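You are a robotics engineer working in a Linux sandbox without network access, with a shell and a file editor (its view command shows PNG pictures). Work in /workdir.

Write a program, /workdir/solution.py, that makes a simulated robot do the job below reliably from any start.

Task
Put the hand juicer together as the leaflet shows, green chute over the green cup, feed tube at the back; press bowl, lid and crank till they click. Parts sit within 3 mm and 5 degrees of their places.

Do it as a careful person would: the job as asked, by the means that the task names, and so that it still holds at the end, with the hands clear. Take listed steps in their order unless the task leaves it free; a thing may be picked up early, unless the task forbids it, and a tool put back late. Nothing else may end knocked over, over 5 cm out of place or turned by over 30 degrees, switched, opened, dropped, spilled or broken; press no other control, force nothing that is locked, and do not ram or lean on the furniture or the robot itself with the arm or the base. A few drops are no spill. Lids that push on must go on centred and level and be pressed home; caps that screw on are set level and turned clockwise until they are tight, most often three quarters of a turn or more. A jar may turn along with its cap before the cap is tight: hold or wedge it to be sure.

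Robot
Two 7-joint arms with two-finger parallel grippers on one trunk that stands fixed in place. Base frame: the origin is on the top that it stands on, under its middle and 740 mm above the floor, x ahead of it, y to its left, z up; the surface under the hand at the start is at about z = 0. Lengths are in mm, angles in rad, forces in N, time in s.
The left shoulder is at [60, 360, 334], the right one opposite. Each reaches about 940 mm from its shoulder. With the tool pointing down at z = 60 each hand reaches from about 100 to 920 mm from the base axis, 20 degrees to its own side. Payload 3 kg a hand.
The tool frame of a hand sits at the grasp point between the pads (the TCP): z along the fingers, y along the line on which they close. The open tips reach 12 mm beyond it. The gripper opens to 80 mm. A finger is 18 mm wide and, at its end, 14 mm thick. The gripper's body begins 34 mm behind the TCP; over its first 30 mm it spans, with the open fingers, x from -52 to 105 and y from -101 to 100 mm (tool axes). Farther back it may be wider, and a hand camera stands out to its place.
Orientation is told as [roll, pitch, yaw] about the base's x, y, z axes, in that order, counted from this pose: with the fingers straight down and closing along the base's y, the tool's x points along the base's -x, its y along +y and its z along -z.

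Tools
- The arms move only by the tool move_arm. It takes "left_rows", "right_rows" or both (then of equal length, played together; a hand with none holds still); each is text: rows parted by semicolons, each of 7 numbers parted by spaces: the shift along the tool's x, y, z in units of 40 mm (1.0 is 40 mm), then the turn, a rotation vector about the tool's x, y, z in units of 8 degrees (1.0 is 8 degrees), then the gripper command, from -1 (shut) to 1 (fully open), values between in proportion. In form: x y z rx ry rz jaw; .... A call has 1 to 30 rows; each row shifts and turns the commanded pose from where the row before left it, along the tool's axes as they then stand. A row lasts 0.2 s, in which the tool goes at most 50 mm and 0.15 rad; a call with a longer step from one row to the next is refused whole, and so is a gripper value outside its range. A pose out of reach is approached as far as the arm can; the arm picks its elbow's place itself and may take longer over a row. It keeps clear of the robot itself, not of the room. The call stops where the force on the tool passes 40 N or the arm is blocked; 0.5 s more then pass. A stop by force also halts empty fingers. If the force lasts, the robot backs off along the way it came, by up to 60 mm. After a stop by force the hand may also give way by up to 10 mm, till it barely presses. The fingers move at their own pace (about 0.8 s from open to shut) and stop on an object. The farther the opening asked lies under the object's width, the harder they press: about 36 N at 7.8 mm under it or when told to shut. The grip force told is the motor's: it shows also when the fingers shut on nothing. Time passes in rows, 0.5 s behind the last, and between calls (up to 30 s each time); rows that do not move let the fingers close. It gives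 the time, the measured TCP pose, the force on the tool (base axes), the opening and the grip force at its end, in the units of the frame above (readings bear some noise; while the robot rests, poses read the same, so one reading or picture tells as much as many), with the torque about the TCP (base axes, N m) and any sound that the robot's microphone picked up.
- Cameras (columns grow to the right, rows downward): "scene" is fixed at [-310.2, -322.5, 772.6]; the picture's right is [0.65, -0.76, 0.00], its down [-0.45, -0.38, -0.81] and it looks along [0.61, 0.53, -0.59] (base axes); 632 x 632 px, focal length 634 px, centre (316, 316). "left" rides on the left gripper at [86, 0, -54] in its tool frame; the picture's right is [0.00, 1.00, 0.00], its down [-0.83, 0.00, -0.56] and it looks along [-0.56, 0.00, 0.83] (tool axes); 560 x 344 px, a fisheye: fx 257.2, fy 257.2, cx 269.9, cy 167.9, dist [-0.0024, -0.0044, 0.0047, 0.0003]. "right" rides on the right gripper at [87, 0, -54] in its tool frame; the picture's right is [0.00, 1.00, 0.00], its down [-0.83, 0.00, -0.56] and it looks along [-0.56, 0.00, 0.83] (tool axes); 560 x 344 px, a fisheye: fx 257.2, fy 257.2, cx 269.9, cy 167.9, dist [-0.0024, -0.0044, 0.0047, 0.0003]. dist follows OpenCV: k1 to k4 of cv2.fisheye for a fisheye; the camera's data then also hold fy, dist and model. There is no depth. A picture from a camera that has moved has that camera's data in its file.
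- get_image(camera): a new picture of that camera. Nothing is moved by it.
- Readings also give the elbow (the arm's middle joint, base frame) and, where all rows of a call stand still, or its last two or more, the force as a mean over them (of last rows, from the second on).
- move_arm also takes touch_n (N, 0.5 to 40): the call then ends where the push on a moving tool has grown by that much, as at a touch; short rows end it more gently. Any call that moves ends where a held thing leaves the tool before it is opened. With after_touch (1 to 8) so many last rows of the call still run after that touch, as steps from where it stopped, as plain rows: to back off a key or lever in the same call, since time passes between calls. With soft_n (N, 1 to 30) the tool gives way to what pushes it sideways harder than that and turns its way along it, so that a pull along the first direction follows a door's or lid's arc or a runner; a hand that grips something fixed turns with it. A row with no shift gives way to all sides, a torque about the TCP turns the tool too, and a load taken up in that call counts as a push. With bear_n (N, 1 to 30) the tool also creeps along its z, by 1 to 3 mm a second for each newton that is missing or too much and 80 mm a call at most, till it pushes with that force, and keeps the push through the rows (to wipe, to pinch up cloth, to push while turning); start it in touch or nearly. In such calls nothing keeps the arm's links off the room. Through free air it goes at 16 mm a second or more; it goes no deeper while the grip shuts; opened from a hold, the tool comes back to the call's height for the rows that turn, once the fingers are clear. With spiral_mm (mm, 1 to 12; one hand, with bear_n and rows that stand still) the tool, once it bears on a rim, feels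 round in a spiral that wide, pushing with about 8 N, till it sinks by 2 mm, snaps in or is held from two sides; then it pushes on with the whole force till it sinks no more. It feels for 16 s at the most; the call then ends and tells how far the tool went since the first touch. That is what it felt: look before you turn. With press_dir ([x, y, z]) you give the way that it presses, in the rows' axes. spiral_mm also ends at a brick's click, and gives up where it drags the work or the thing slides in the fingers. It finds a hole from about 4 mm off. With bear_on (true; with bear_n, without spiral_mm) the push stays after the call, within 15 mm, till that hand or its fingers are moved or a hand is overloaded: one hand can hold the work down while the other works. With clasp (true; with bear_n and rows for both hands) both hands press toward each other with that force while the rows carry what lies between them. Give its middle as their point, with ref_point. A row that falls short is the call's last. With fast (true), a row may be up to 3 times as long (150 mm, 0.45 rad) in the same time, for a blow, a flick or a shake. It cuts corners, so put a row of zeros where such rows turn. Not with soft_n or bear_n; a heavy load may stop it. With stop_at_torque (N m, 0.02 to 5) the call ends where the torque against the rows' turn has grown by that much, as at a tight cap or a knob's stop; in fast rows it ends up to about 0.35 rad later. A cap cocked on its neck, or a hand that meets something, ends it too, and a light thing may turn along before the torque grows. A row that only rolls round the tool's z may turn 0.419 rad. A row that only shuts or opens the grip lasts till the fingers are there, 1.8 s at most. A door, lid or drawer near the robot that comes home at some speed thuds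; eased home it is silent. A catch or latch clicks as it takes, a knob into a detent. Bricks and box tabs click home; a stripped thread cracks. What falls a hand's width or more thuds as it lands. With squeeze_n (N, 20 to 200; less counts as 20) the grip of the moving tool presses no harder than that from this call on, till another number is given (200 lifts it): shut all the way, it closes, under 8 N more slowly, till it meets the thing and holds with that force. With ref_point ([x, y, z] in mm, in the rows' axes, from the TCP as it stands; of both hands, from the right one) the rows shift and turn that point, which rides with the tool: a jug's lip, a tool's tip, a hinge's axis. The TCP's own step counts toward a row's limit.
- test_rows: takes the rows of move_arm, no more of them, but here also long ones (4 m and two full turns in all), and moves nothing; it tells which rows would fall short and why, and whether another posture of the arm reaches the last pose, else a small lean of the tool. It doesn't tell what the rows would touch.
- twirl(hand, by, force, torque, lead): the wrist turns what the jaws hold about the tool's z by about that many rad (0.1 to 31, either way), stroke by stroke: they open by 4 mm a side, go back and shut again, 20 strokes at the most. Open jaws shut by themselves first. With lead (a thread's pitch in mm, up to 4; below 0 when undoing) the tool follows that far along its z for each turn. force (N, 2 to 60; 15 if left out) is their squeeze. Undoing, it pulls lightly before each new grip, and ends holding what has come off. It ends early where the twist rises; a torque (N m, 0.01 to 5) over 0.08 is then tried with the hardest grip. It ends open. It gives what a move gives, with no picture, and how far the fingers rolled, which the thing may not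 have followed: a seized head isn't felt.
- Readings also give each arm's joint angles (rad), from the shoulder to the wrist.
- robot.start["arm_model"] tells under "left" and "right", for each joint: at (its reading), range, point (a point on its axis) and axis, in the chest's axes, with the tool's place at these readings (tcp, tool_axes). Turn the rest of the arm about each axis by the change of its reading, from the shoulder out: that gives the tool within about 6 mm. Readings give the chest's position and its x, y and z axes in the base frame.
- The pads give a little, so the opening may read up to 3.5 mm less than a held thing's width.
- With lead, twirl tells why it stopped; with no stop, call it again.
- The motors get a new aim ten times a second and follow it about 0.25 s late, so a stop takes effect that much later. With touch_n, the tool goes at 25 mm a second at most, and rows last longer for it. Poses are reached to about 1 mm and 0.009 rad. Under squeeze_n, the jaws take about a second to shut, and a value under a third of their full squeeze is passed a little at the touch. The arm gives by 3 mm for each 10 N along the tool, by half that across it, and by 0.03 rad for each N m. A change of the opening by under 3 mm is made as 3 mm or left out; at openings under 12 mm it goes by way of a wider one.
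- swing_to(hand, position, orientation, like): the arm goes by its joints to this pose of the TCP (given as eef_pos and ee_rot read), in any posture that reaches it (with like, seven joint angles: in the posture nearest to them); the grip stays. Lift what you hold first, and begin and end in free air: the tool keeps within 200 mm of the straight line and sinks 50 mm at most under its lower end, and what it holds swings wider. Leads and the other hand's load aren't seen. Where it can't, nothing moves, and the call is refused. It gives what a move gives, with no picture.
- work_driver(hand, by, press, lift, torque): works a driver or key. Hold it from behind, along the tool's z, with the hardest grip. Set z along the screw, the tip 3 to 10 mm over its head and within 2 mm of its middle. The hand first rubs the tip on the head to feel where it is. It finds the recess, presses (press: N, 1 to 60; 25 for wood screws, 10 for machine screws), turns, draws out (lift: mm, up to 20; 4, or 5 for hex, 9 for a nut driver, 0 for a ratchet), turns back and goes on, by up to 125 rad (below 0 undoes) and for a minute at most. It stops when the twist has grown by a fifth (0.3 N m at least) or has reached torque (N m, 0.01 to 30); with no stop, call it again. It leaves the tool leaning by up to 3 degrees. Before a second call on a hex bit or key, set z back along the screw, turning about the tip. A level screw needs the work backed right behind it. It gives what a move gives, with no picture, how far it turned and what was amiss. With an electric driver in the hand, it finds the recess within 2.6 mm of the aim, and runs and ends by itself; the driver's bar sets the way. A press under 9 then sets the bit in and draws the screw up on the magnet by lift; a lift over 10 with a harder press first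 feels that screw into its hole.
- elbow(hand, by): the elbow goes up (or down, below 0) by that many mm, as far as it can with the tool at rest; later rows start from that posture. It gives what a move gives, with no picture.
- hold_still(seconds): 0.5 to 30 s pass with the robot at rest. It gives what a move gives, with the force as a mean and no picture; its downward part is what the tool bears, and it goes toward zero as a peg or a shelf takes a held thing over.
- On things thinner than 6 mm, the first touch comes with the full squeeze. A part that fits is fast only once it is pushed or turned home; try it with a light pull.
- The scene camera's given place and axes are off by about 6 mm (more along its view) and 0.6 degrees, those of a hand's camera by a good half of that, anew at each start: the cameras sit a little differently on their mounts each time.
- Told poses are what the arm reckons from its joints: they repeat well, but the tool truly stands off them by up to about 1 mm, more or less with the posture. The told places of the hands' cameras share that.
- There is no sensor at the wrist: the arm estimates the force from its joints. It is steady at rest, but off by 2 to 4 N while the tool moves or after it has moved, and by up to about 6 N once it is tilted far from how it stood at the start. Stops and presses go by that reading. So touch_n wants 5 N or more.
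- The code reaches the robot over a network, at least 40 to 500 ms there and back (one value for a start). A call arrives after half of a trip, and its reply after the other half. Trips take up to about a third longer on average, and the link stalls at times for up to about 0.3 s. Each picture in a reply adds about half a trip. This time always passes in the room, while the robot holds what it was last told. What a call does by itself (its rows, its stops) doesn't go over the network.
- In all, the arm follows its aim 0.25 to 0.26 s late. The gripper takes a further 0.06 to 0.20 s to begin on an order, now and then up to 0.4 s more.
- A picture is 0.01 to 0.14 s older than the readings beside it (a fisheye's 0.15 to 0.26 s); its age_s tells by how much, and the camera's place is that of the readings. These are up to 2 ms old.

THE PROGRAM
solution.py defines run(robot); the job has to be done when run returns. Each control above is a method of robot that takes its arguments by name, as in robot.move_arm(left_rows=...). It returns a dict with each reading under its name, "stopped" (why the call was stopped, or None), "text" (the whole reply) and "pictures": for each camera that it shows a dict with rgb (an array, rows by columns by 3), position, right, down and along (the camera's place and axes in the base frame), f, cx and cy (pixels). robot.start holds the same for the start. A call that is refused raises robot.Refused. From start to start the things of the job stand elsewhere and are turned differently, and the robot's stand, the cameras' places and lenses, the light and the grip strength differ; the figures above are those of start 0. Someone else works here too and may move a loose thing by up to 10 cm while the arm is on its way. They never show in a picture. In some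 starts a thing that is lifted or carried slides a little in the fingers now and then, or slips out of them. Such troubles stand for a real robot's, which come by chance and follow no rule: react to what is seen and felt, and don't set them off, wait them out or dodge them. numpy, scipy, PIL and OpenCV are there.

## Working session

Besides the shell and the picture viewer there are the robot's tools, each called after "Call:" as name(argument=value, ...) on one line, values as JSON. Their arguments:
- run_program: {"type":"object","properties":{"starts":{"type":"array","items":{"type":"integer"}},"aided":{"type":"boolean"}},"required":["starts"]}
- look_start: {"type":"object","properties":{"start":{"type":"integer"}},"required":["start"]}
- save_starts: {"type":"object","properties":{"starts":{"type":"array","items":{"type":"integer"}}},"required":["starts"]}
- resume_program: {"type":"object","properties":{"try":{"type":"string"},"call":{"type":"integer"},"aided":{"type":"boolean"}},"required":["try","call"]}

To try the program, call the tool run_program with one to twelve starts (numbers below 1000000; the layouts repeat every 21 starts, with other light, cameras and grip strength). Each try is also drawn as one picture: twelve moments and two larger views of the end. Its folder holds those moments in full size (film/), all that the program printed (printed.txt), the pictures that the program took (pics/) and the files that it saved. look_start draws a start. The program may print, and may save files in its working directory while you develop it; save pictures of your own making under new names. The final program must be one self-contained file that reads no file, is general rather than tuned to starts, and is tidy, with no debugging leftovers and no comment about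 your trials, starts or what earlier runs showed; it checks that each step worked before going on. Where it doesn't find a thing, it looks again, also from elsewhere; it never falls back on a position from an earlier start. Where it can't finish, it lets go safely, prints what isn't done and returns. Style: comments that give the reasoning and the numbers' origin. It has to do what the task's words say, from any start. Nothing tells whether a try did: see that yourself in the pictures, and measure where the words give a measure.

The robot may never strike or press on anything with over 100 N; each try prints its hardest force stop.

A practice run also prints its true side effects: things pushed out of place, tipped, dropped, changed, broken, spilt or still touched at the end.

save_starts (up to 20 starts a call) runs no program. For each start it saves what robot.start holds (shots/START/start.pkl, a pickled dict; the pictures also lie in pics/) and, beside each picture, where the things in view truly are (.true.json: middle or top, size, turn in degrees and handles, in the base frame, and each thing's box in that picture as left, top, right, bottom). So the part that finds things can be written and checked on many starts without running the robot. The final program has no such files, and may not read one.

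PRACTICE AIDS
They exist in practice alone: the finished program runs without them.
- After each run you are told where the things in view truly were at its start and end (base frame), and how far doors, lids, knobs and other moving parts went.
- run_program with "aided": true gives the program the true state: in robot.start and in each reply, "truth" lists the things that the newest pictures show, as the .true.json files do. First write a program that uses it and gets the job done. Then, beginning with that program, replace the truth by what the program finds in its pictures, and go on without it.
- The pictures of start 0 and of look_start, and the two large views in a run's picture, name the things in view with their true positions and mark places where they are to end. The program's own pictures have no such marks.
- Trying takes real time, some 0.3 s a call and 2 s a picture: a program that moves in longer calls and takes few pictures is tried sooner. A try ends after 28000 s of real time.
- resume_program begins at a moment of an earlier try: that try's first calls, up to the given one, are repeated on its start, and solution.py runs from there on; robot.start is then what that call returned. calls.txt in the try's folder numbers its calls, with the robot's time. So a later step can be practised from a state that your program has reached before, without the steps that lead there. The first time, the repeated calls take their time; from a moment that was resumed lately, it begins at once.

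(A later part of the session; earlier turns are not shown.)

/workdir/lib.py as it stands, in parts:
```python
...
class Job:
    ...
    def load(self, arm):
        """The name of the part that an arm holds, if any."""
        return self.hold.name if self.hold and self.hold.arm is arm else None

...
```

View /workdir/tmp/o.png

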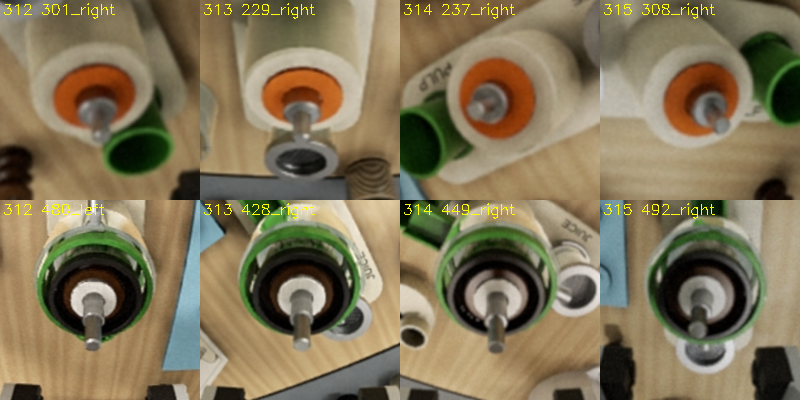

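Call:
run_program(starts=[317,318,319,320])

```text
start 317: the program ran to its end; ended at 1119 s after 765 calls; force stops 0; side effects: none; picture: runs/061_start317/film.png
truly, at the start (base frame, mm): juicer stand middle [348.0, 75.0, 58.0], turned -90.0 degrees; clear juice cup middle [265.0, -106.0, 26.0], turned 74.0 degrees; green pulp cup middle [368.0, -202.0, 26.0], turned -90.0 degrees; pip sieve middle [361.0, -115.0, 9.0], turned -72.0 degrees; orange sealing ring middle [485.0, 99.0, 20.0], turned -87.0 degrees; green wiper cage middle [128.0, 213.0, 26.0], turned 10.0 degrees; steel strainer middle [146.0, 82.0, 31.0], turned 31.0 degrees; brown auger middle [285.0, -203.0, 48.0], turned -151.0 degrees; white thrust washer middle [488.0, 24.0, 20.0], turned -87.0 degrees; green pusher middle [466.0, -208.0, 16.0], turned -172.0 degrees; juicing bowl middle [513.0, 308.0, 23.0], turned -71.0 degrees; juicer lid middle [351.0, 315.0, 26.0], turned 78.0 degrees; crank middle [237.0, 82.0, 9.0], turned 89.0 degrees; large white ring middle [458.0, -278.0, 20.0], turned -90.0 degrees; large white ring middle [458.0, -342.0, 20.0], turned -90.0 degrees; small white ring middle [393.0, -278.0, 20.0], turned -90.0 degrees
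truly, at the end (base frame, mm): juicer stand middle [348.0, 75.0, 58.0], turned -90.0 degrees; clear juice cup middle [348.0, 161.0, 38.0], turned 74.0 degrees; green pulp cup middle [348.0, -10.0, 38.0], turned 180.0 degrees; pip sieve middle [348.0, 160.0, 63.0], turned -102.0 degrees; green wiper cage middle [348.0, 74.0, 116.0], turned -10.0 degrees; steel strainer middle [348.0, 74.0, 121.0], turned -104.0 degrees; brown auger middle [348.0, 75.0, 146.0], turned -121.0 degrees; green pusher middle [375.0, 75.0, 176.0], turned 128.0 degrees; juicing bowl middle [348.0, 73.0, 109.0], turned -90.0 degrees; juicer lid middle [348.0, 75.0, 152.0], turned -90.0 degrees; crank middle [348.0, 34.0, 204.0], turned -90.0 degrees; leaflet middle [642.0, -550.0, 133.0], turned -90.0 degrees; large white ring middle [458.0, -342.0, 20.0], turned -90.0 degrees; small white ring middle [393.0, -342.0, 20.0], turned -90.0 degrees
Trying again, as the bowl doesn't seem to sit in its place.
Trying again, as the bowl isn't where it was.
Trying again, as the lid has slipped out.

start 318: the program ran to its end; ended at 947 s after 584 calls; force stops 1, the hardest at 40 N; side effects: none; picture: runs/061_start318/film.png
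truly, at the start (base frame, mm): juicer stand middle [324.0, 86.0, 58.0], turned -81.0 degrees; clear juice cup middle [380.0, -123.0, 26.0], turned -4.0 degrees; green pulp cup middle [359.0, -201.0, 26.0], turned -88.0 degrees; pip sieve middle [159.0, 45.0, 9.0], turned -36.0 degrees; orange sealing ring middle [462.0, 101.0, 20.0], turned -86.0 degrees; green wiper cage middle [220.0, 339.0, 26.0], turned -97.0 degrees; steel strainer middle [96.0, 144.0, 31.0], turned 154.0 degrees; brown auger middle [258.0, -155.0, 48.0], turned 111.0 degrees; white thrust washer middle [467.0, 26.0, 20.0], turned -86.0 degrees; green pusher middle [547.0, -213.0, 16.0], turned -55.0 degrees; juicing bowl middle [479.0, 325.0, 23.0], turned 87.0 degrees; juicer lid middle [366.0, 330.0, 26.0], turned -87.0 degrees; crank middle [103.0, -88.0, 9.0], turned -125.0 degrees; leaflet middle [649.0, 108.0, 133.0], turned -90.0 degrees; blue draining board middle [470.0, -14.0, 14.0], turned -86.0 degrees; black cartridge middle [441.0, 510.0, 44.0], turned -90.0 degrees
truly, at the end (base frame, mm): juicer stand middle [324.0, 86.0, 58.0], turned -81.0 degrees; clear juice cup middle [312.0, 170.0, 38.0], turned 34.0 degrees; green pulp cup middle [337.0, 2.0, 38.0], turned -170.0 degrees; pip sieve middle [311.0, 171.0, 63.0], turned 45.0 degrees; green wiper cage middle [324.0, 85.0, 116.0], turned -6.0 degrees; steel strainer middle [324.0, 85.0, 121.0], turned -122.0 degrees; brown auger middle [324.0, 86.0, 146.0], turned 131.0 degrees; white thrust washer middle [449.0, 170.0, 12.0], turned -46.0 degrees; green pusher middle [547.0, -213.0, 16.0], turned -55.0 degrees; juicing bowl middle [324.0, 84.0, 109.0], turned -81.0 degrees; juicer lid middle [366.0, 330.0, 26.0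], turned -87.0 degrees; crank middle [103.0, -88.0, 9.0], turned -125.0 degrees; leaflet middle [642.0, -550.0, 133.0], turned -90.0 degrees; large white ring middle [458.0, -342.0, 20.0], turned -90.0 degrees; small white ring middle [393.0, -342.0, 20.0], turned -90.0 degrees
Trying again, as the washer has slipped out.
Trying again, as there is no way to take the washer.
Trying again, as there is no way to take the washer.
Trying again, as the hand didn't get down to the washer.
Trying again, as the hand didn't get down to the washer.
Trying again, as the hand didn't get down to the washer.
Trying again, as the hand didn't get down to the washer.
Trying again, as the hand didn't get down to the washer.
Trying again, as the hand didn't get down to the washer.
Trying again, as the hand didn't get down to the washer.
Trying again, as the hand didn't get down to the washer.
Trying again, as the hand didn't get down to the washer.
Trying again, as the hand didn't get down to the washer.
Trying again, as the hand didn't get down to the washer.
Trying again, as the hand didn't get down to the washer.
Stopped, as the washer has been tried too often. Not done: washer, lid, pusher, crank.

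start 319: the program ran to its end; ended at 923 s after 649 calls; force stops 0; side effects: none; picture: runs/061_start319/film.png
truly, at the start (base frame, mm): juicer stand middle [340.0, 56.0, 58.0], turned -97.0 degrees; clear juice cup middle [343.0, -124.0, 26.0], turned 0.0 degrees; green pulp cup middle [371.0, -199.0, 26.0], turned -95.0 degrees; pip sieve middle [228.0, -189.0, 9.0], turned -96.0 degrees; orange sealing ring middle [480.0, 144.0, 20.0], turned -90.0 degrees; green wiper cage middle [194.0, 60.0, 26.0], turned -39.0 degrees; steel strainer middle [209.0, 285.0, 31.0], turned 164.0 degrees; brown auger middle [24.0, -139.0, 48.0], turned 123.0 degrees; white thrust washer middle [480.0, 69.0, 20.0], turned -90.0 degrees; green pusher middle [589.0, -261.0, 16.0], turned -155.0 degrees; juicing bowl middle [461.0, 291.0, 23.0], turned -83.0 degrees; juicer lid middle [327.0, 305.0, 26.0], turned 47.0 degrees; crank middle [200.0, -86.0, 9.0], turned -161.0 degrees; leaflet middle [634.0, 156.0, 133.0], turned -90.0 degrees; large white ring middle [458.0, -278.0, 20.0], turned -90.0 degrees; large white ring middle [458.0, -342.0, 20.0], turned -90.0 degrees
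truly, at the end (base frame, mm): juicer stand middle [340.0, 56.0, 58.0], turned -97.0 degrees; clear juice cup middle [351.0, 142.0, 38.0], turned 143.0 degrees; green pulp cup middle [330.0, -29.0, 38.0], turned -86.0 degrees; pip sieve middle [351.0, 141.0, 63.0], turned -73.0 degrees; orange sealing ring middle [340.0, 56.0, 84.0], turned 8.0 degrees; green wiper cage middle [341.0, 56.0, 116.0], turned -92.0 degrees; steel strainer middle [340.0, 57.0, 121.0], turned -84.0 degrees; brown auger middle [340.0, 56.0, 146.0], turned 116.0 degrees; green pusher middle [367.0, 53.0, 176.0], turned -61.0 degrees; juicing bowl middle [340.0, 55.0, 109.0], turned -97.0 degrees; juicer lid middle [340.0, 56.0, 152.0], turned -97.0 degrees; crank middle [334.0, 16.0, 204.0], turned -98.0 degrees; leaflet middle [642.0, -550.0, 133.0], turned -90.0 degrees; large white ring middle [458.0, -342.0, 20.0], turned -90.0 degrees; small white ring middle [393.0, -342.0, 20.0], turned -90.0 degrees
Trying again, as the pusher isn't where it was.

start 320: the program ran to its end; ended at 658 s after 516 calls; force stops 0; side effects: none; picture: runs/061_start320/film.png
truly, at the start (base frame, mm): juicer stand middle [351.0, 78.0, 58.0], turned -89.0 degrees; clear juice cup middle [361.0, -99.0, 26.0], turned -80.0 degrees; green pulp cup middle [452.0, -195.0, 26.0], turned -135.0 degrees; pip sieve middle [168.0, 39.0, 9.0], turned -98.0 degrees; orange sealing ring middle [491.0, 167.0, 20.0], turned -97.0 degrees; green wiper cage middle [199.0, 304.0, 26.0], turned 136.0 degrees; steel strainer middle [225.0, 150.0, 31.0], turned 167.0 degrees; brown auger middle [253.0, 54.0, 48.0], turned 156.0 degrees; white thrust washer middle [483.0, 92.0, 20.0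], turned -97.0 degrees; green pusher middle [176.0, -52.0, 16.0], turned -105.0 degrees; juicing bowl middle [509.0, 394.0, 23.0], turned 80.0 degrees; juicer lid middle [348.0, 327.0, 26.0], turned -68.0 degrees; crank middle [470.0, -18.0, 39.0], turned -97.0 degrees; leaflet middle [647.0, 57.0, 133.0], turned -89.0 degrees; swan-neck spout middle [426.0, 588.0, 79.0], turned -90.0 degrees; black cartridge middle [441.0, 510.0, 44.0], turned -90.0 degrees
truly, at the end (base frame, mm): juicer stand middle [351.0, 78.0, 58.0], turned -89.0 degrees; clear juice cup middle [351.0, 163.0, 38.0], turned -49.0 degrees; green pulp cup middle [353.0, -8.0, 38.0], turned -105.0 degrees; pip sieve middle [351.0, 163.0, 63.0], turned -38.0 degrees; orange sealing ring middle [350.0, 78.0, 84.0], turned 10.0 degrees; green wiper cage middle [351.0, 78.0, 116.0], turned 16.0 degrees; steel strainer middle [350.0, 78.0, 121.0], turned 152.0 degrees; brown auger middle [351.0, 77.0, 146.0], turned 67.0 degrees; white thrust washer middle [351.0, 77.0, 150.0], turned -7.0 degrees; green pusher middle [378.0, 78.0, 176.0], turned -149.0 degrees; juicing bowl middle [351.0, 76.0, 109.0], turned -89.0 degrees; juicer lid middle [351.0, 78.0, 152.0], turned -90.0 degrees; crank middle [351.0, 36.0, 204.0], turned -89.0 degrees; leaflet middle [642.0, -550.0, 133.0], turned -90.0 degrees; large white ring middle [458.0, -342.0, 20.0], turned -90.0 degrees; small white ring middle [393.0, -342.0, 20.0], turned -90.0 degrees
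```

```bash
cd /workdir && python3 - <<'E'
import glob,cv2,json,numpy as np
num=lambda f:int(f.split('/')[-1].split('_')[0])
fs=[f for f in sorted(glob.glob('/workdir/runs/061_start318/pics/*.png'),key=num) if 'scene' not in f and num(f)>395]
print([num(f) for f in fs])
fs=fs[:6]+fs[-18::2]
ims=[]
for f in fs:
    c=json.load(open(f[:-4]+'.json'))
    im=cv2.resize(cv2.imread(f),None,fx=0.75,fy=0.75,interpolation=cv2.INTER_AREA); ims.append(cv2.putText(im,f.split('/')[-1][:-4]+' %d %d %d'%tuple(c['position']),(3,13),0,0.45,(0,255,255),1))
cv2.imwrite('/workdir/tmp/o.png',np.vstack([np.hstack(ims[i:i+3]) for i in range(0,len(ims),3)]))
E
```

```text
[400, 406, 411, 416, 421, 429, 434, 449, 456, 464, 467, 479, 482, 492, 495, 507, 510, 520, 523, 536, 539, 555, 558, 567, 570, 582, 585, 597, 600, 612, 615, 624, 627]
```

View /workdir/tmp/o.png

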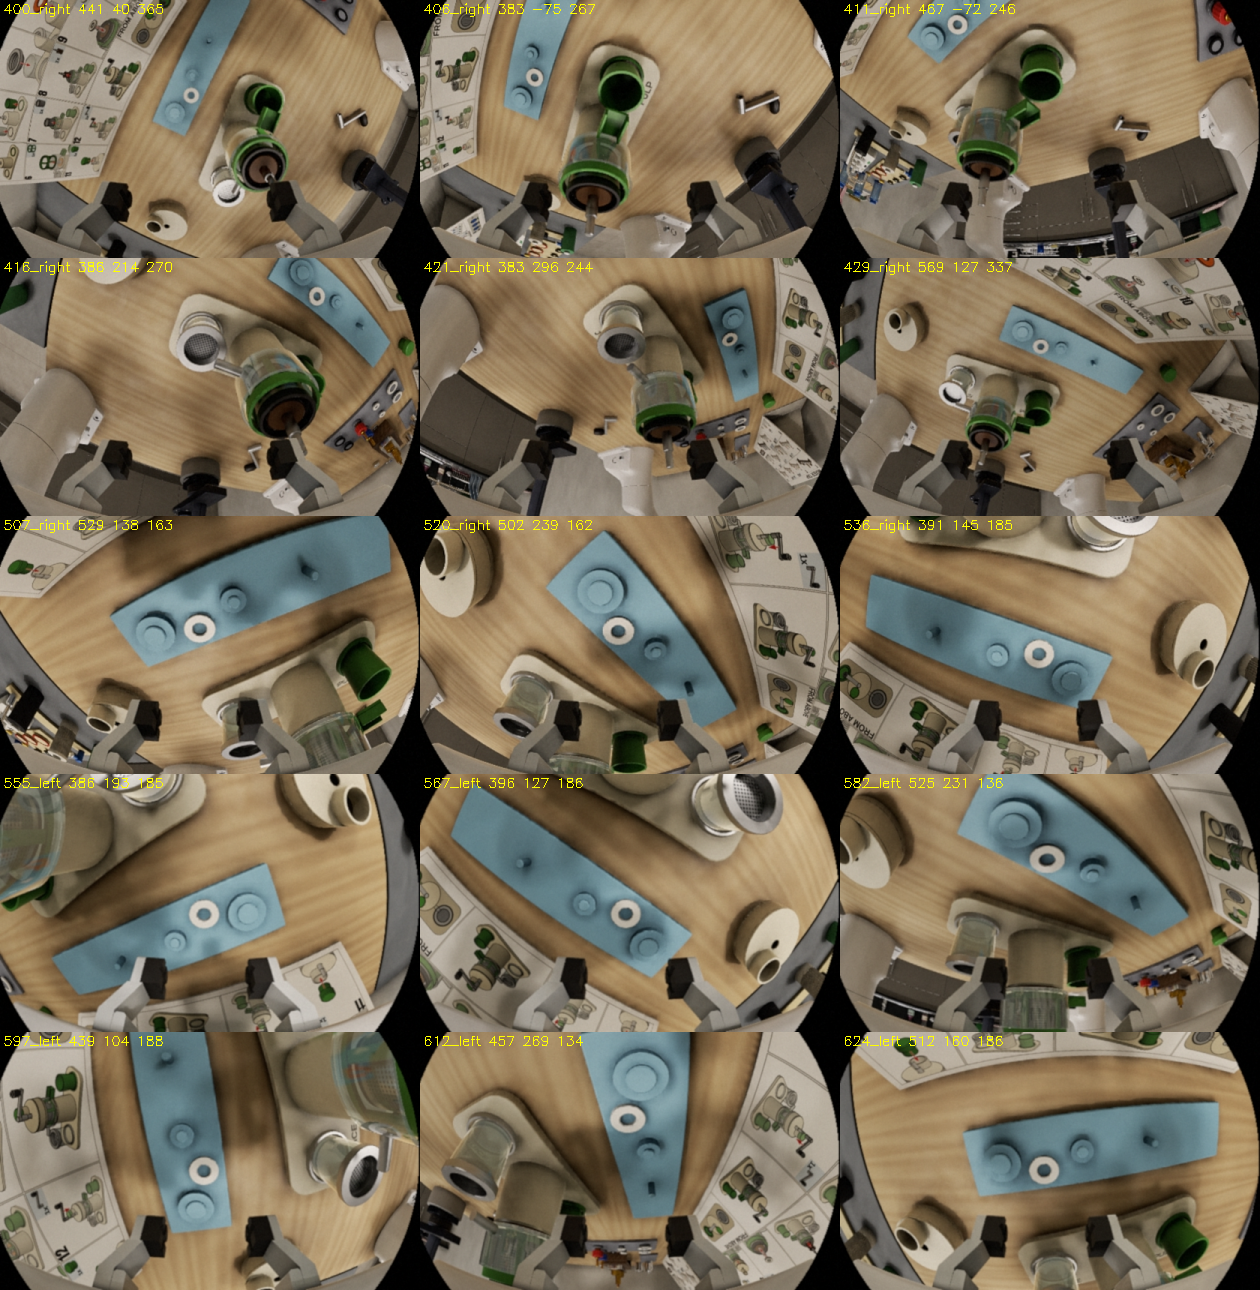

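```bash
cd /workdir; md5sum solution.py tmp/final_056.py; ls
```

```text
5ba0ea91f0639039e0786c34a2eb1a10  solution.py
5ba0ea91f0639039e0786c34a2eb1a10  tmp/final_056.py
__pycache__
build.py
data.py
devjob.py
devlib.py
dv.py
ed.py
lib.py
log.txt
mont.py
ov.py
par.sh
pics
runs
rz.py
shots
sm.py
solution.py
src
start0
tmp
vis.py
```

Call:
run_program(starts=[321,322,323,324,325,326])

```text
start 321: the program ran to its end; ended at 788 s after 605 calls; force stops 0; side effects: none; picture: runs/062_start321/film.png
truly, at the start (base frame, mm): juicer stand middle [287.0, 402.0, 58.0], turned -18.0 degrees; clear juice cup middle [355.0, 206.0, 26.0], turned 64.0 degrees; green pulp cup middle [390.0, 104.0, 26.0], turned -78.0 degrees; pip sieve middle [92.0, 144.0, 9.0], turned -38.0 degrees; orange sealing ring middle [492.0, 413.0, 20.0], turned -92.0 degrees; green wiper cage middle [183.0, 605.0, 26.0], turned -56.0 degrees; steel strainer middle [284.0, 551.0, 31.0], turned 177.0 degrees; brown auger middle [203.0, 225.0, 48.0], turned 59.0 degrees; white thrust washer middle [490.0, 338.0, 20.0], turned -92.0 degrees; green pusher middle [522.0, 89.0, 16.0], turned 94.0 degrees; juicing bowl middle [491.0, 654.0, 23.0], turned -179.0 degrees; juicer lid middle [349.0, 690.0, 26.0], turned -96.0 degrees; crank middle [486.0, 227.0, 39.0], turned -92.0 degrees; large white ring middle [458.0, 22.0, 20.0], turned -90.0 degrees; large white ring middle [458.0, -42.0, 20.0], turned -90.0 degrees; small white ring middle [393.0, 22.0, 20.0], turned -90.0 degrees
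truly, at the end (base frame, mm): juicer stand middle [327.0, 399.0, 58.0], turned -39.0 degrees; clear juice cup middle [261.0, 453.0, 38.0], turned -155.0 degrees; green pulp cup middle [396.0, 345.0, 38.0], turned -27.0 degrees; pip sieve middle [261.0, 453.0, 63.0], turned 43.0 degrees; green pusher middle [344.0, 420.0, 176.0], turned 85.0 degrees; juicing bowl middle [329.0, 398.0, 109.0], turned -39.0 degrees; juicer lid middle [327.0, 399.0, 152.0], turned -39.0 degrees; crank middle [360.0, 373.0, 204.0], turned -38.0 degrees; swivel spout middle [473.0, -289.0, 45.0], turned 180.0 degrees; valve shroud middle [428.0, -445.0, 23.0], turned -90.0 degrees; leaflet middle [642.0, -250.0, 133.0], turned -90.0 degrees

start 322: the program ran to its end; ended at 821 s after 625 calls; force stops 0; side effects: none; picture: runs/062_start322/film.png
truly, at the start (base frame, mm): juicer stand middle [358.0, 97.0, 58.0], turned -91.0 degrees; clear juice cup middle [302.0, -148.0, 26.0], turned -80.0 degrees; green pulp cup middle [448.0, -205.0, 26.0], turned -91.0 degrees; pip sieve middle [94.0, -70.0, 9.0], turned -28.0 degrees; orange sealing ring middle [476.0, 125.0, 20.0], turned -88.0 degrees; green wiper cage middle [204.0, 321.0, 26.0], turned -44.0 degrees; steel strainer middle [150.0, 175.0, 31.0], turned -26.0 degrees; brown auger middle [222.0, -51.0, 48.0], turned 9.0 degrees; white thrust washer middle [479.0, 50.0, 20.0], turned -88.0 degrees; green pusher middle [557.0, -243.0, 16.0], turned 160.0 degrees; juicing bowl middle [478.0, 298.0, 23.0], turned -90.0 degrees; juicer lid middle [370.0, 308.0, 26.0], turned -90.0 degrees; crank middle [239.0, 122.0, 9.0], turned 88.0 degrees; large white ring middle [458.0, -278.0, 20.0],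 turned -90.0 degrees; large white ring middle [458.0, -342.0, 20.0], turned -90.0 degrees; leaflet middle [642.0, -550.0, 133.0], turned -90.0 degrees
truly, at the end (base frame, mm): juicer stand middle [358.0, 97.0, 58.0], turned -91.0 degrees; clear juice cup middle [359.0, 183.0, 38.0], turned -67.0 degrees; green pulp cup middle [356.0, 13.0, 38.0], turned -61.0 degrees; pip sieve middle [360.0, 183.0, 63.0], turned 44.0 degrees; green wiper cage middle [359.0, 97.0, 116.0], turned -10.0 degrees; steel strainer middle [358.0, 98.0, 121.0], turned 48.0 degrees; brown auger middle [358.0, 97.0, 146.0], turned 98.0 degrees; green pusher middle [384.0, 97.0, 176.0], turned 83.0 degrees; juicing bowl middle [358.0, 95.0, 109.0], turned -91.0 degrees; juicer lid middle [358.0, 97.0, 152.0], turned -91.0 degrees; crank middle [358.0, 56.0, 204.0], turned -90.0 degrees; leaflet middle [642.0, -550.0, 133.0], turned -90.0 degrees; large white ring middle [458.0, -342.0, 20.0], turned -90.0 degrees; small white ring middle [393.0, -342.0, 20.0], turned -90.0 degrees
Trying again, as the sieve doesn't seem to sit in its place.

start 323: the program ran to its end; ended at 2741 s after 1751 calls; force stops 0; side effects: none; picture: runs/062_start323/film.png
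truly, at the start (base frame, mm): juicer stand middle [363.0, 117.0, 58.0], turned -95.0 degrees; clear juice cup middle [347.0, -70.0, 26.0], turned 19.0 degrees; green pulp cup middle [393.0, -150.0, 26.0], turned -93.0 degrees; pip sieve middle [217.0, -123.0, 9.0], turned 34.0 degrees; orange sealing ring middle [478.0, 115.0, 20.0], turned -90.0 degrees; green wiper cage middle [306.0, 355.0, 26.0], turned -81.0 degrees; steel strainer middle [149.0, 49.0, 31.0], turned -88.0 degrees; brown auger middle [232.0, -43.0, 48.0], turned -76.0 degrees; white thrust washer middle [478.0, 40.0, 20.0], turned -90.0 degrees; green pusher middle [572.0, -257.0, 16.0], turned 10.0 degrees; juicing bowl middle [575.0, 367.0, 23.0], turned -91.0 degrees; juicer lid middle [185.0, 212.0, 26.0], turned -149.0 degrees; crank middle [478.0, -71.0, 39.0], turned -90.0 degrees; leaflet middle [643.0, 53.0, 133.0], turned -91.0 degrees; large white ring middle [458.0, -278.0, 20.0], turned -90.0 degrees; large white ring middle [458.0, -342.0, 20.0], turned -90.0 degrees
truly, at the end (base frame, mm): juicer stand middle [363.0, 117.0, 58.0], turned -95.0 degrees; clear juice cup middle [370.0, 203.0, 38.0], turned 164.0 degrees; green pulp cup middle [356.0, 32.0, 38.0], turned -69.0 degrees; pip sieve middle [370.0, 203.0, 63.0], turned 75.0 degrees; green wiper cage middle [363.0, 119.0, 116.0], turned -41.0 degrees; steel strainer middle [362.0, 117.0, 121.0], turned -64.0 degrees; brown auger middle [363.0, 118.0, 146.0], turned -146.0 degrees; green pusher middle [457.0, -212.0, 17.0], turned 88.0 degrees; juicing bowl middle [363.0, 116.0, 109.0], turned -94.0 degrees; juicer lid middle [363.0, 117.0, 152.0], turned -94.0 degrees; crank middle [478.0, -71.0, 39.0], turned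 -90.0 degrees; leaflet middle [642.0, -550.0, 133.0], turned -90.0 degrees; large white ring middle [458.0, -342.0, 20.0], turned -90.0 degrees; small white ring middle [393.0, -342.0, 20.0], turned -90.0 degrees
Trying again, as the strainer has moved.
Trying again, as the auger has slipped out.
Trying again, as the grip on the lid failed.
Trying again, as the hand didn't get down to the lid.
Trying again, as the hand didn't get down to the lid.
Trying again, as the pusher has slipped out.
Trying again, as the pusher isn't where it was.
Trying again, as the pusher isn't where it was.
Trying again, as the pusher isn't where it was.
Trying again, as the pusher isn't where it was.
Trying again, as there is no way to take the pusher.
Trying again, as the pusher isn't where it was.
Trying again, as the pusher isn't where it was.
Trying again, as the pusher isn't where it was.
Trying again, as the pusher isn't where it was.
Trying again, as there is no way to take the pusher.
Trying again, as the pusher lies otherwise than it seemed.
Trying again, as the pusher lies otherwise than it seemed.
Trying again, as the pusher lies otherwise than it seemed.
Trying again, as the pusher lies otherwise than it seemed.
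Stopped, as the pusher has been tried too often. Not done: pusher, crank.

start 324: the program ran to its end; ended at 932 s after 661 calls; force stops 1, the hardest at 40 N; side effects: none; picture: runs/062_start324/film.png
truly, at the start (base frame, mm): juicer stand middle [319.0, 65.0, 58.0], turned -89.0 degrees; clear juice cup middle [292.0, -132.0, 26.0], turned -78.0 degrees; green pulp cup middle [416.0, -202.0, 26.0], turned -97.0 degrees; pip sieve middle [142.0, -251.0, 9.0], turned 92.0 degrees; orange sealing ring middle [481.0, 121.0, 20.0], turned -90.0 degrees; green wiper cage middle [117.0, 205.0, 26.0], turned -81.0 degrees; steel strainer middle [365.0, 370.0, 31.0], turned 20.0 degrees; brown auger middle [123.0, -49.0, 48.0], turned -67.0 degrees; white thrust washer middle [481.0, 46.0, 20.0], turned -90.0 degrees; green pusher middle [532.0, -219.0, 16.0], turned 177.0 degrees; juicing bowl middle [343.0, 255.0, 23.0], turned 175.0 degrees; juicer lid middle [146.0, 85.0, 26.0], turned -2.0 degrees; crank middle [465.0, 11.0, 18.0], turned -4.0 degrees; leaflet middle [643.0, 62.0, 133.0], turned -88.0 degrees; large white ring middle [458.0, -278.0, 20.0], turned -90.0 degrees; large white ring middle [458.0, -342.0, 20.0], turned -90.0 degrees
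truly, at the end (base frame, mm): juicer stand middle [319.0, 65.0, 58.0], turned -89.0 degrees; clear juice cup middle [317.0, 150.0, 38.0], turned -77.0 degrees; green pulp cup middle [321.0, -22.0, 38.0], turned -124.0 degrees; pip sieve middle [317.0, 150.0, 63.0], turned 94.0 degrees; green wiper cage middle [320.0, 65.0, 116.0], turned -109.0 degrees; steel strainer middle [319.0, 64.0, 121.0], turned -16.0 degrees; brown auger middle [319.0, 64.0, 146.0], turned -37.0 degrees; green pusher middle [347.0, 65.0, 176.0], turned -92.0 degrees; juicing bowl middle [319.0, 63.0, 109.0], turned -88.0 degrees; juicer lid middle [319.0, 65.0, 152.0], turned -89.0 degrees; crank middle [320.0, 24.0, 204.0], turned -89.0 degrees; leaflet middle [642.0, -550.0, 133.0], turned -90.0 degrees; large white ring middle [458.0, -342.0, 20.0], turned -90.0 degrees; small white ring middle [393.0, -342.0, 20.0], turned -90.0 degrees
Trying again, as the lid has moved.
Trying again, as the lid doesn't seem to sit in its place.

start 325: the program ran to its end; ended at 1031 s after 598 calls; force stops 0; side effects: none; picture: runs/062_start325/film.png
truly, at the start (base frame, mm): juicer stand middle [331.0, 315.0, 58.0], turned -100.0 degrees; clear juice cup middle [372.0, 123.0, 26.0], turned -93.0 degrees; green pulp cup middle [354.0, 0.0, 26.0], turned 165.0 degrees; pip sieve middle [197.0, 33.0, 9.0], turned -20.0 degrees; orange sealing ring middle [458.0, 327.0, 20.0], turned -88.0 degrees; green wiper cage middle [118.0, 476.0, 26.0], turned -78.0 degrees; steel strainer middle [137.0, 206.0, 31.0], turned -169.0 degrees; brown auger middle [258.0, 110.0, 48.0], turned -16.0 degrees; white thrust washer middle [461.0, 253.0, 20.0], turned -88.0 degrees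; green pusher middle [592.0, -29.0, 16.0], turned 72.0 degrees; juicing bowl middle [477.0, 514.0, 23.0], turned -85.0 degrees; juicer lid middle [346.0, 540.0, 26.0], turned 4.0 degrees; crank middle [464.0, 141.0, 39.0], turned -88.0 degrees; leaflet middle [642.0, -350.0, 133.0], turned -90.0 degrees; swivel spout middle [473.0, -389.0, 45.0], turned 180.0 degrees; grey spout rest middle [473.0, -380.0, 23.0], turned -90.0 degrees
truly, at the end (base frame, mm): juicer stand middle [331.0, 315.0, 58.0], turned -100.0 degrees; clear juice cup middle [347.0, 401.0, 38.0], turned 49.0 degrees; green pulp cup middle [316.0, 231.0, 38.0], turned 169.0 degrees; pip sieve middle [346.0, 401.0, 63.0], turned 180.0 degrees; orange sealing ring middle [331.0, 315.0, 84.0], turned 177.0 degrees; green wiper cage middle [331.0, 315.0, 116.0], turned 177.0 degrees; steel strainer middle [331.0, 315.0, 121.0], turned -122.0 degrees; brown auger middle [330.0, 314.0, 146.0], turned 78.0 degrees; green pusher middle [357.0, 310.0, 176.0], turned 17.0 degrees; juicing bowl middle [330.0, 313.0, 109.0], turned -100.0 degrees; juicer lid middle [331.0, 315.0, 152.0], turned -100.0 degrees; crank middle [322.0, 274.0, 204.0], turned -102.0 degrees; swivel spout middle [473.0, -389.0, 45.0], turned 180.0 degrees; leaflet middle [642.0, -350.0, 133.0], turned -90.0 degrees
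Trying again, as the ring doesn't seem to sit in its place.
Trying again, as the ring lies otherwise than it seemed.

start 326: the program ran to its end; ended at 719 s after 553 calls; force stops 0; side effects: none; picture: runs/062_start326/film.png
truly, at the start (base frame, mm): juicer stand middle [355.0, 69.0, 58.0], turned -89.0 degrees; clear juice cup middle [347.0, -117.0, 26.0], turned 133.0 degrees; green pulp cup middle [330.0, -201.0, 26.0], turned 84.0 degrees; pip sieve middle [182.0, -161.0, 9.0], turned -79.0 degrees; orange sealing ring middle [483.0, 143.0, 20.0], turned -89.0 degrees; green wiper cage middle [106.0, 95.0, 26.0], turned 11.0 degrees; steel strainer middle [194.0, -18.0, 31.0], turned 119.0 degrees; brown auger middle [232.0, -92.0, 48.0], turned 179.0 degrees; white thrust washer middle [484.0, 68.0, 20.0], turned -89.0 degrees; green pusher middle [464.0, -188.0, 16.0], turned -104.0 degrees; juicing bowl middle [473.0, 304.0, 23.0], turned -98.0 degrees; juicer lid middle [337.0, 315.0, 26.0], turned -147.0 degrees; crank middle [229.0, 95.0, 9.0], turned 102.0 degrees; leaflet middle [651.0, 137.0, 133.0], turned -90.0 degrees; large white ring middle [458.0, -278.0, 20.0], turned -90.0 degrees; small white ring middle [393.0, -278.0, 20.0], turned -90.0 degrees
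truly, at the end (base frame, mm): juicer stand middle [355.0, 69.0, 58.0], turned -89.0 degrees; clear juice cup middle [352.0, 155.0, 38.0], turned 134.0 degrees; green pulp cup middle [357.0, -16.0, 38.0], turned -5.0 degrees; pip sieve middle [352.0, 155.0, 63.0], turned -61.0 degrees; green wiper cage middle [355.0, 69.0, 116.0], turned 66.0 degrees; steel strainer middle [355.0, 69.0, 121.0], turned 149.0 degrees; brown auger middle [355.0, 69.0, 146.0], turned -120.0 degrees; green pusher middle [382.0, 70.0, 176.0], turned -28.0 degrees; juicing bowl middle [355.0, 67.0, 109.0], turned -89.0 degrees; juicer lid middle [355.0, 69.0, 152.0], turned -89.0 degrees; crank middle [355.0, 28.0, 204.0], turned -89.0 degrees; leaflet middle [642.0, -550.0, 133.0], turned -90.0 degrees; large white ring middle [458.0, -342.0, 20.0], turned -90.0 degrees; small white ring middle [393.0, -342.0, 20.0], turned -90.0 degrees; blue valve middle [325.0, -342.0, 41.0], turned -90.0 degrees
```

View /workdir/runs/062_start323/film.png

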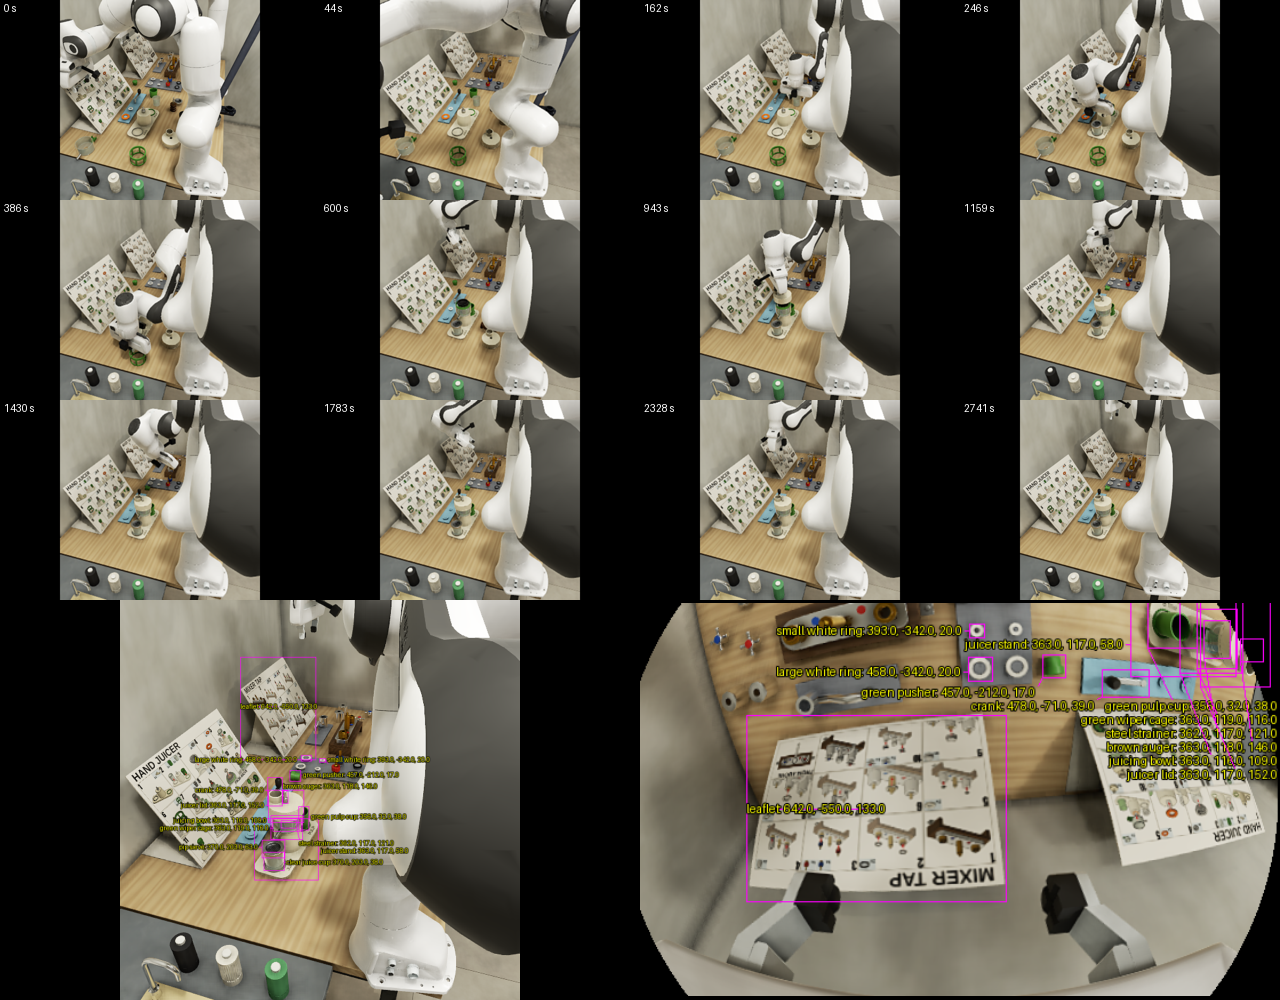

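Call:
run_program(starts=[327,328])

```text
start 327: the program ran to its end; ended at 1953 s after 1420 calls; force stops 0; side effects: none; picture: runs/063_start327/film.png
truly, at the start (base frame, mm): juicer stand middle [369.0, 132.0, 58.0], turned -90.0 degrees; clear juice cup middle [351.0, -101.0, 26.0], turned -136.0 degrees; green pulp cup middle [353.0, -188.0, 26.0], turned -88.0 degrees; pip sieve middle [118.0, 130.0, 9.0], turned -7.0 degrees; orange sealing ring middle [478.0, 115.0, 20.0], turned -90.0 degrees; green wiper cage middle [249.0, 5.0, 26.0], turned 18.0 degrees; steel strainer middle [191.0, 248.0, 31.0], turned 74.0 degrees; brown auger middle [170.0, -149.0, 48.0], turned -135.0 degrees; white thrust washer middle [478.0, 40.0, 20.0], turned -90.0 degrees; green pusher middle [561.0, -200.0, 16.0], turned -160.0 degrees; juicing bowl middle [478.0, 298.0, 23.0], turned -90.0 degrees; juicer lid middle [316.0, 345.0, 26.0], turned -92.0 degrees; crank middle [471.0, -156.0, 16.0], turned -8.0 degrees; leaflet middle [642.0, 75.0, 133.0], turned -90.0 degrees; blue draining board middle [478.0, 0.0, 14.0], turned -90.0 degrees; large white ring middle [458.0, -278.0, 20.0], turned -90.0 degrees
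truly, at the end (base frame, mm): juicer stand middle [369.0, 132.0, 58.0], turned -90.0 degrees; clear juice cup middle [369.0, 218.0, 38.0], turned -1.0 degrees; green pulp cup middle [368.0, 47.0, 38.0], turned 168.0 degrees; pip sieve middle [369.0, 217.0, 63.0], turned 83.0 degrees; green wiper cage middle [368.0, 132.0, 116.0], turned 108.0 degrees; steel strainer middle [369.0, 133.0, 121.0], turned 133.0 degrees; brown auger middle [369.0, 132.0, 146.0], turned -90.0 degrees; white thrust washer middle [419.0, 71.0, 14.0], turned -101.0 degrees; green pusher middle [561.0, -200.0, 16.0], turned -160.0 degrees; juicing bowl middle [369.0, 131.0, 109.0], turned -90.0 degrees; juicer lid middle [316.0, 345.0, 26.0], turned -92.0 degrees; crank middle [471.0, -156.0, 16.0], turned -8.0 degrees; leaflet middle [642.0, -550.0, 133.0], turned -90.0 degrees; large white ring middle [458.0, -342.0, 20.0], turned -90.0 degrees; small white ring middle [393.0, -342.0, 20.0], turned -90.0 degrees
Trying again, as the washer has slipped out.
Trying again, as there is no way to take the washer.
Trying again, as there is no way to take the washer.
Trying again, as there is no way to take the washer.
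Trying again, as there is no way to take the washer.
Trying again, as the washer isn't where it was.
Trying again, as the washer has moved.
Trying again, as there is no way to take the washer.
Trying again, as the washer has moved.
Trying again, as there is no way to take the washer.
Trying again, as the washer has moved.
Trying again, as there is no way to take the washer.
Trying again, as the washer has moved.
Trying again, as there is no way to take the washer.
Trying again, as the washer has moved.
Stopped, as the washer has been tried too often. Not done: washer, lid, pusher, crank.

start 328: the program ran to its end; ended at 699 s after 564 calls; force stops 0; side effects: none; picture: runs/063_start328/film.png
truly, at the start (base frame, mm): juicer stand middle [236.0, 132.0, 58.0], turned 6.0 degrees; clear juice cup middle [330.0, -162.0, 26.0], turned -108.0 degrees; green pulp cup middle [499.0, -175.0, 26.0], turned -169.0 degrees; pip sieve middle [160.0, -121.0, 9.0], turned -89.0 degrees; orange sealing ring middle [483.0, 141.0, 20.0], turned -90.0 degrees; green wiper cage middle [210.0, 292.0, 26.0], turned -10.0 degrees; steel strainer middle [397.0, -18.0, 31.0], turned 0.0 degrees; brown auger middle [223.0, 18.0, 48.0], turned 2.0 degrees; white thrust washer middle [483.0, 66.0, 20.0], turned -90.0 degrees; green pusher middle [49.0, -141.0, 16.0], turned -153.0 degrees; juicing bowl middle [487.0, 283.0, 23.0], turned -86.0 degrees; juicer lid middle [342.0, 316.0, 26.0], turned -63.0 degrees; crank middle [524.0, -2.0, 17.0], turned 96.0 degrees; leaflet middle [647.0, 101.0, 133.0], turned -90.0 degrees; blue draining board middle [483.0, 26.0, 14.0], turned -90.0 degrees; large white ring middle [458.0, -278.0, 20.0], turned -90.0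 degrees
truly, at the end (base frame, mm): juicer stand middle [236.0, 132.0, 58.0], turned 6.0 degrees; clear juice cup middle [151.0, 123.0, 38.0], turned -173.0 degrees; green pulp cup middle [322.0, 141.0, 38.0], turned -102.0 degrees; pip sieve middle [151.0, 123.0, 63.0], turned -113.0 degrees; green wiper cage middle [236.0, 133.0, 116.0], turned 71.0 degrees; steel strainer middle [236.0, 132.0, 121.0], turned 22.0 degrees; brown auger middle [237.0, 132.0, 146.0], turned 96.0 degrees; green pusher middle [233.0, 159.0, 176.0], turned 168.0 degrees; juicing bowl middle [238.0, 132.0, 109.0], turned 6.0 degrees; juicer lid middle [236.0, 132.0, 152.0], turned 6.0 degrees; crank middle [277.0, 136.0, 204.0], turned 5.0 degrees; leaflet middle [642.0, -550.0, 133.0], turned -90.0 degrees; large white ring middle [458.0, -342.0, 20.0], turned -90.0 degrees; small white ring middle [393.0, -342.0, 20.0], turned -90.0 degrees; blue valve middle [325.0, -342.0, 41.0], turned -90.0 degrees
Trying again, as the clear cup has moved.
```

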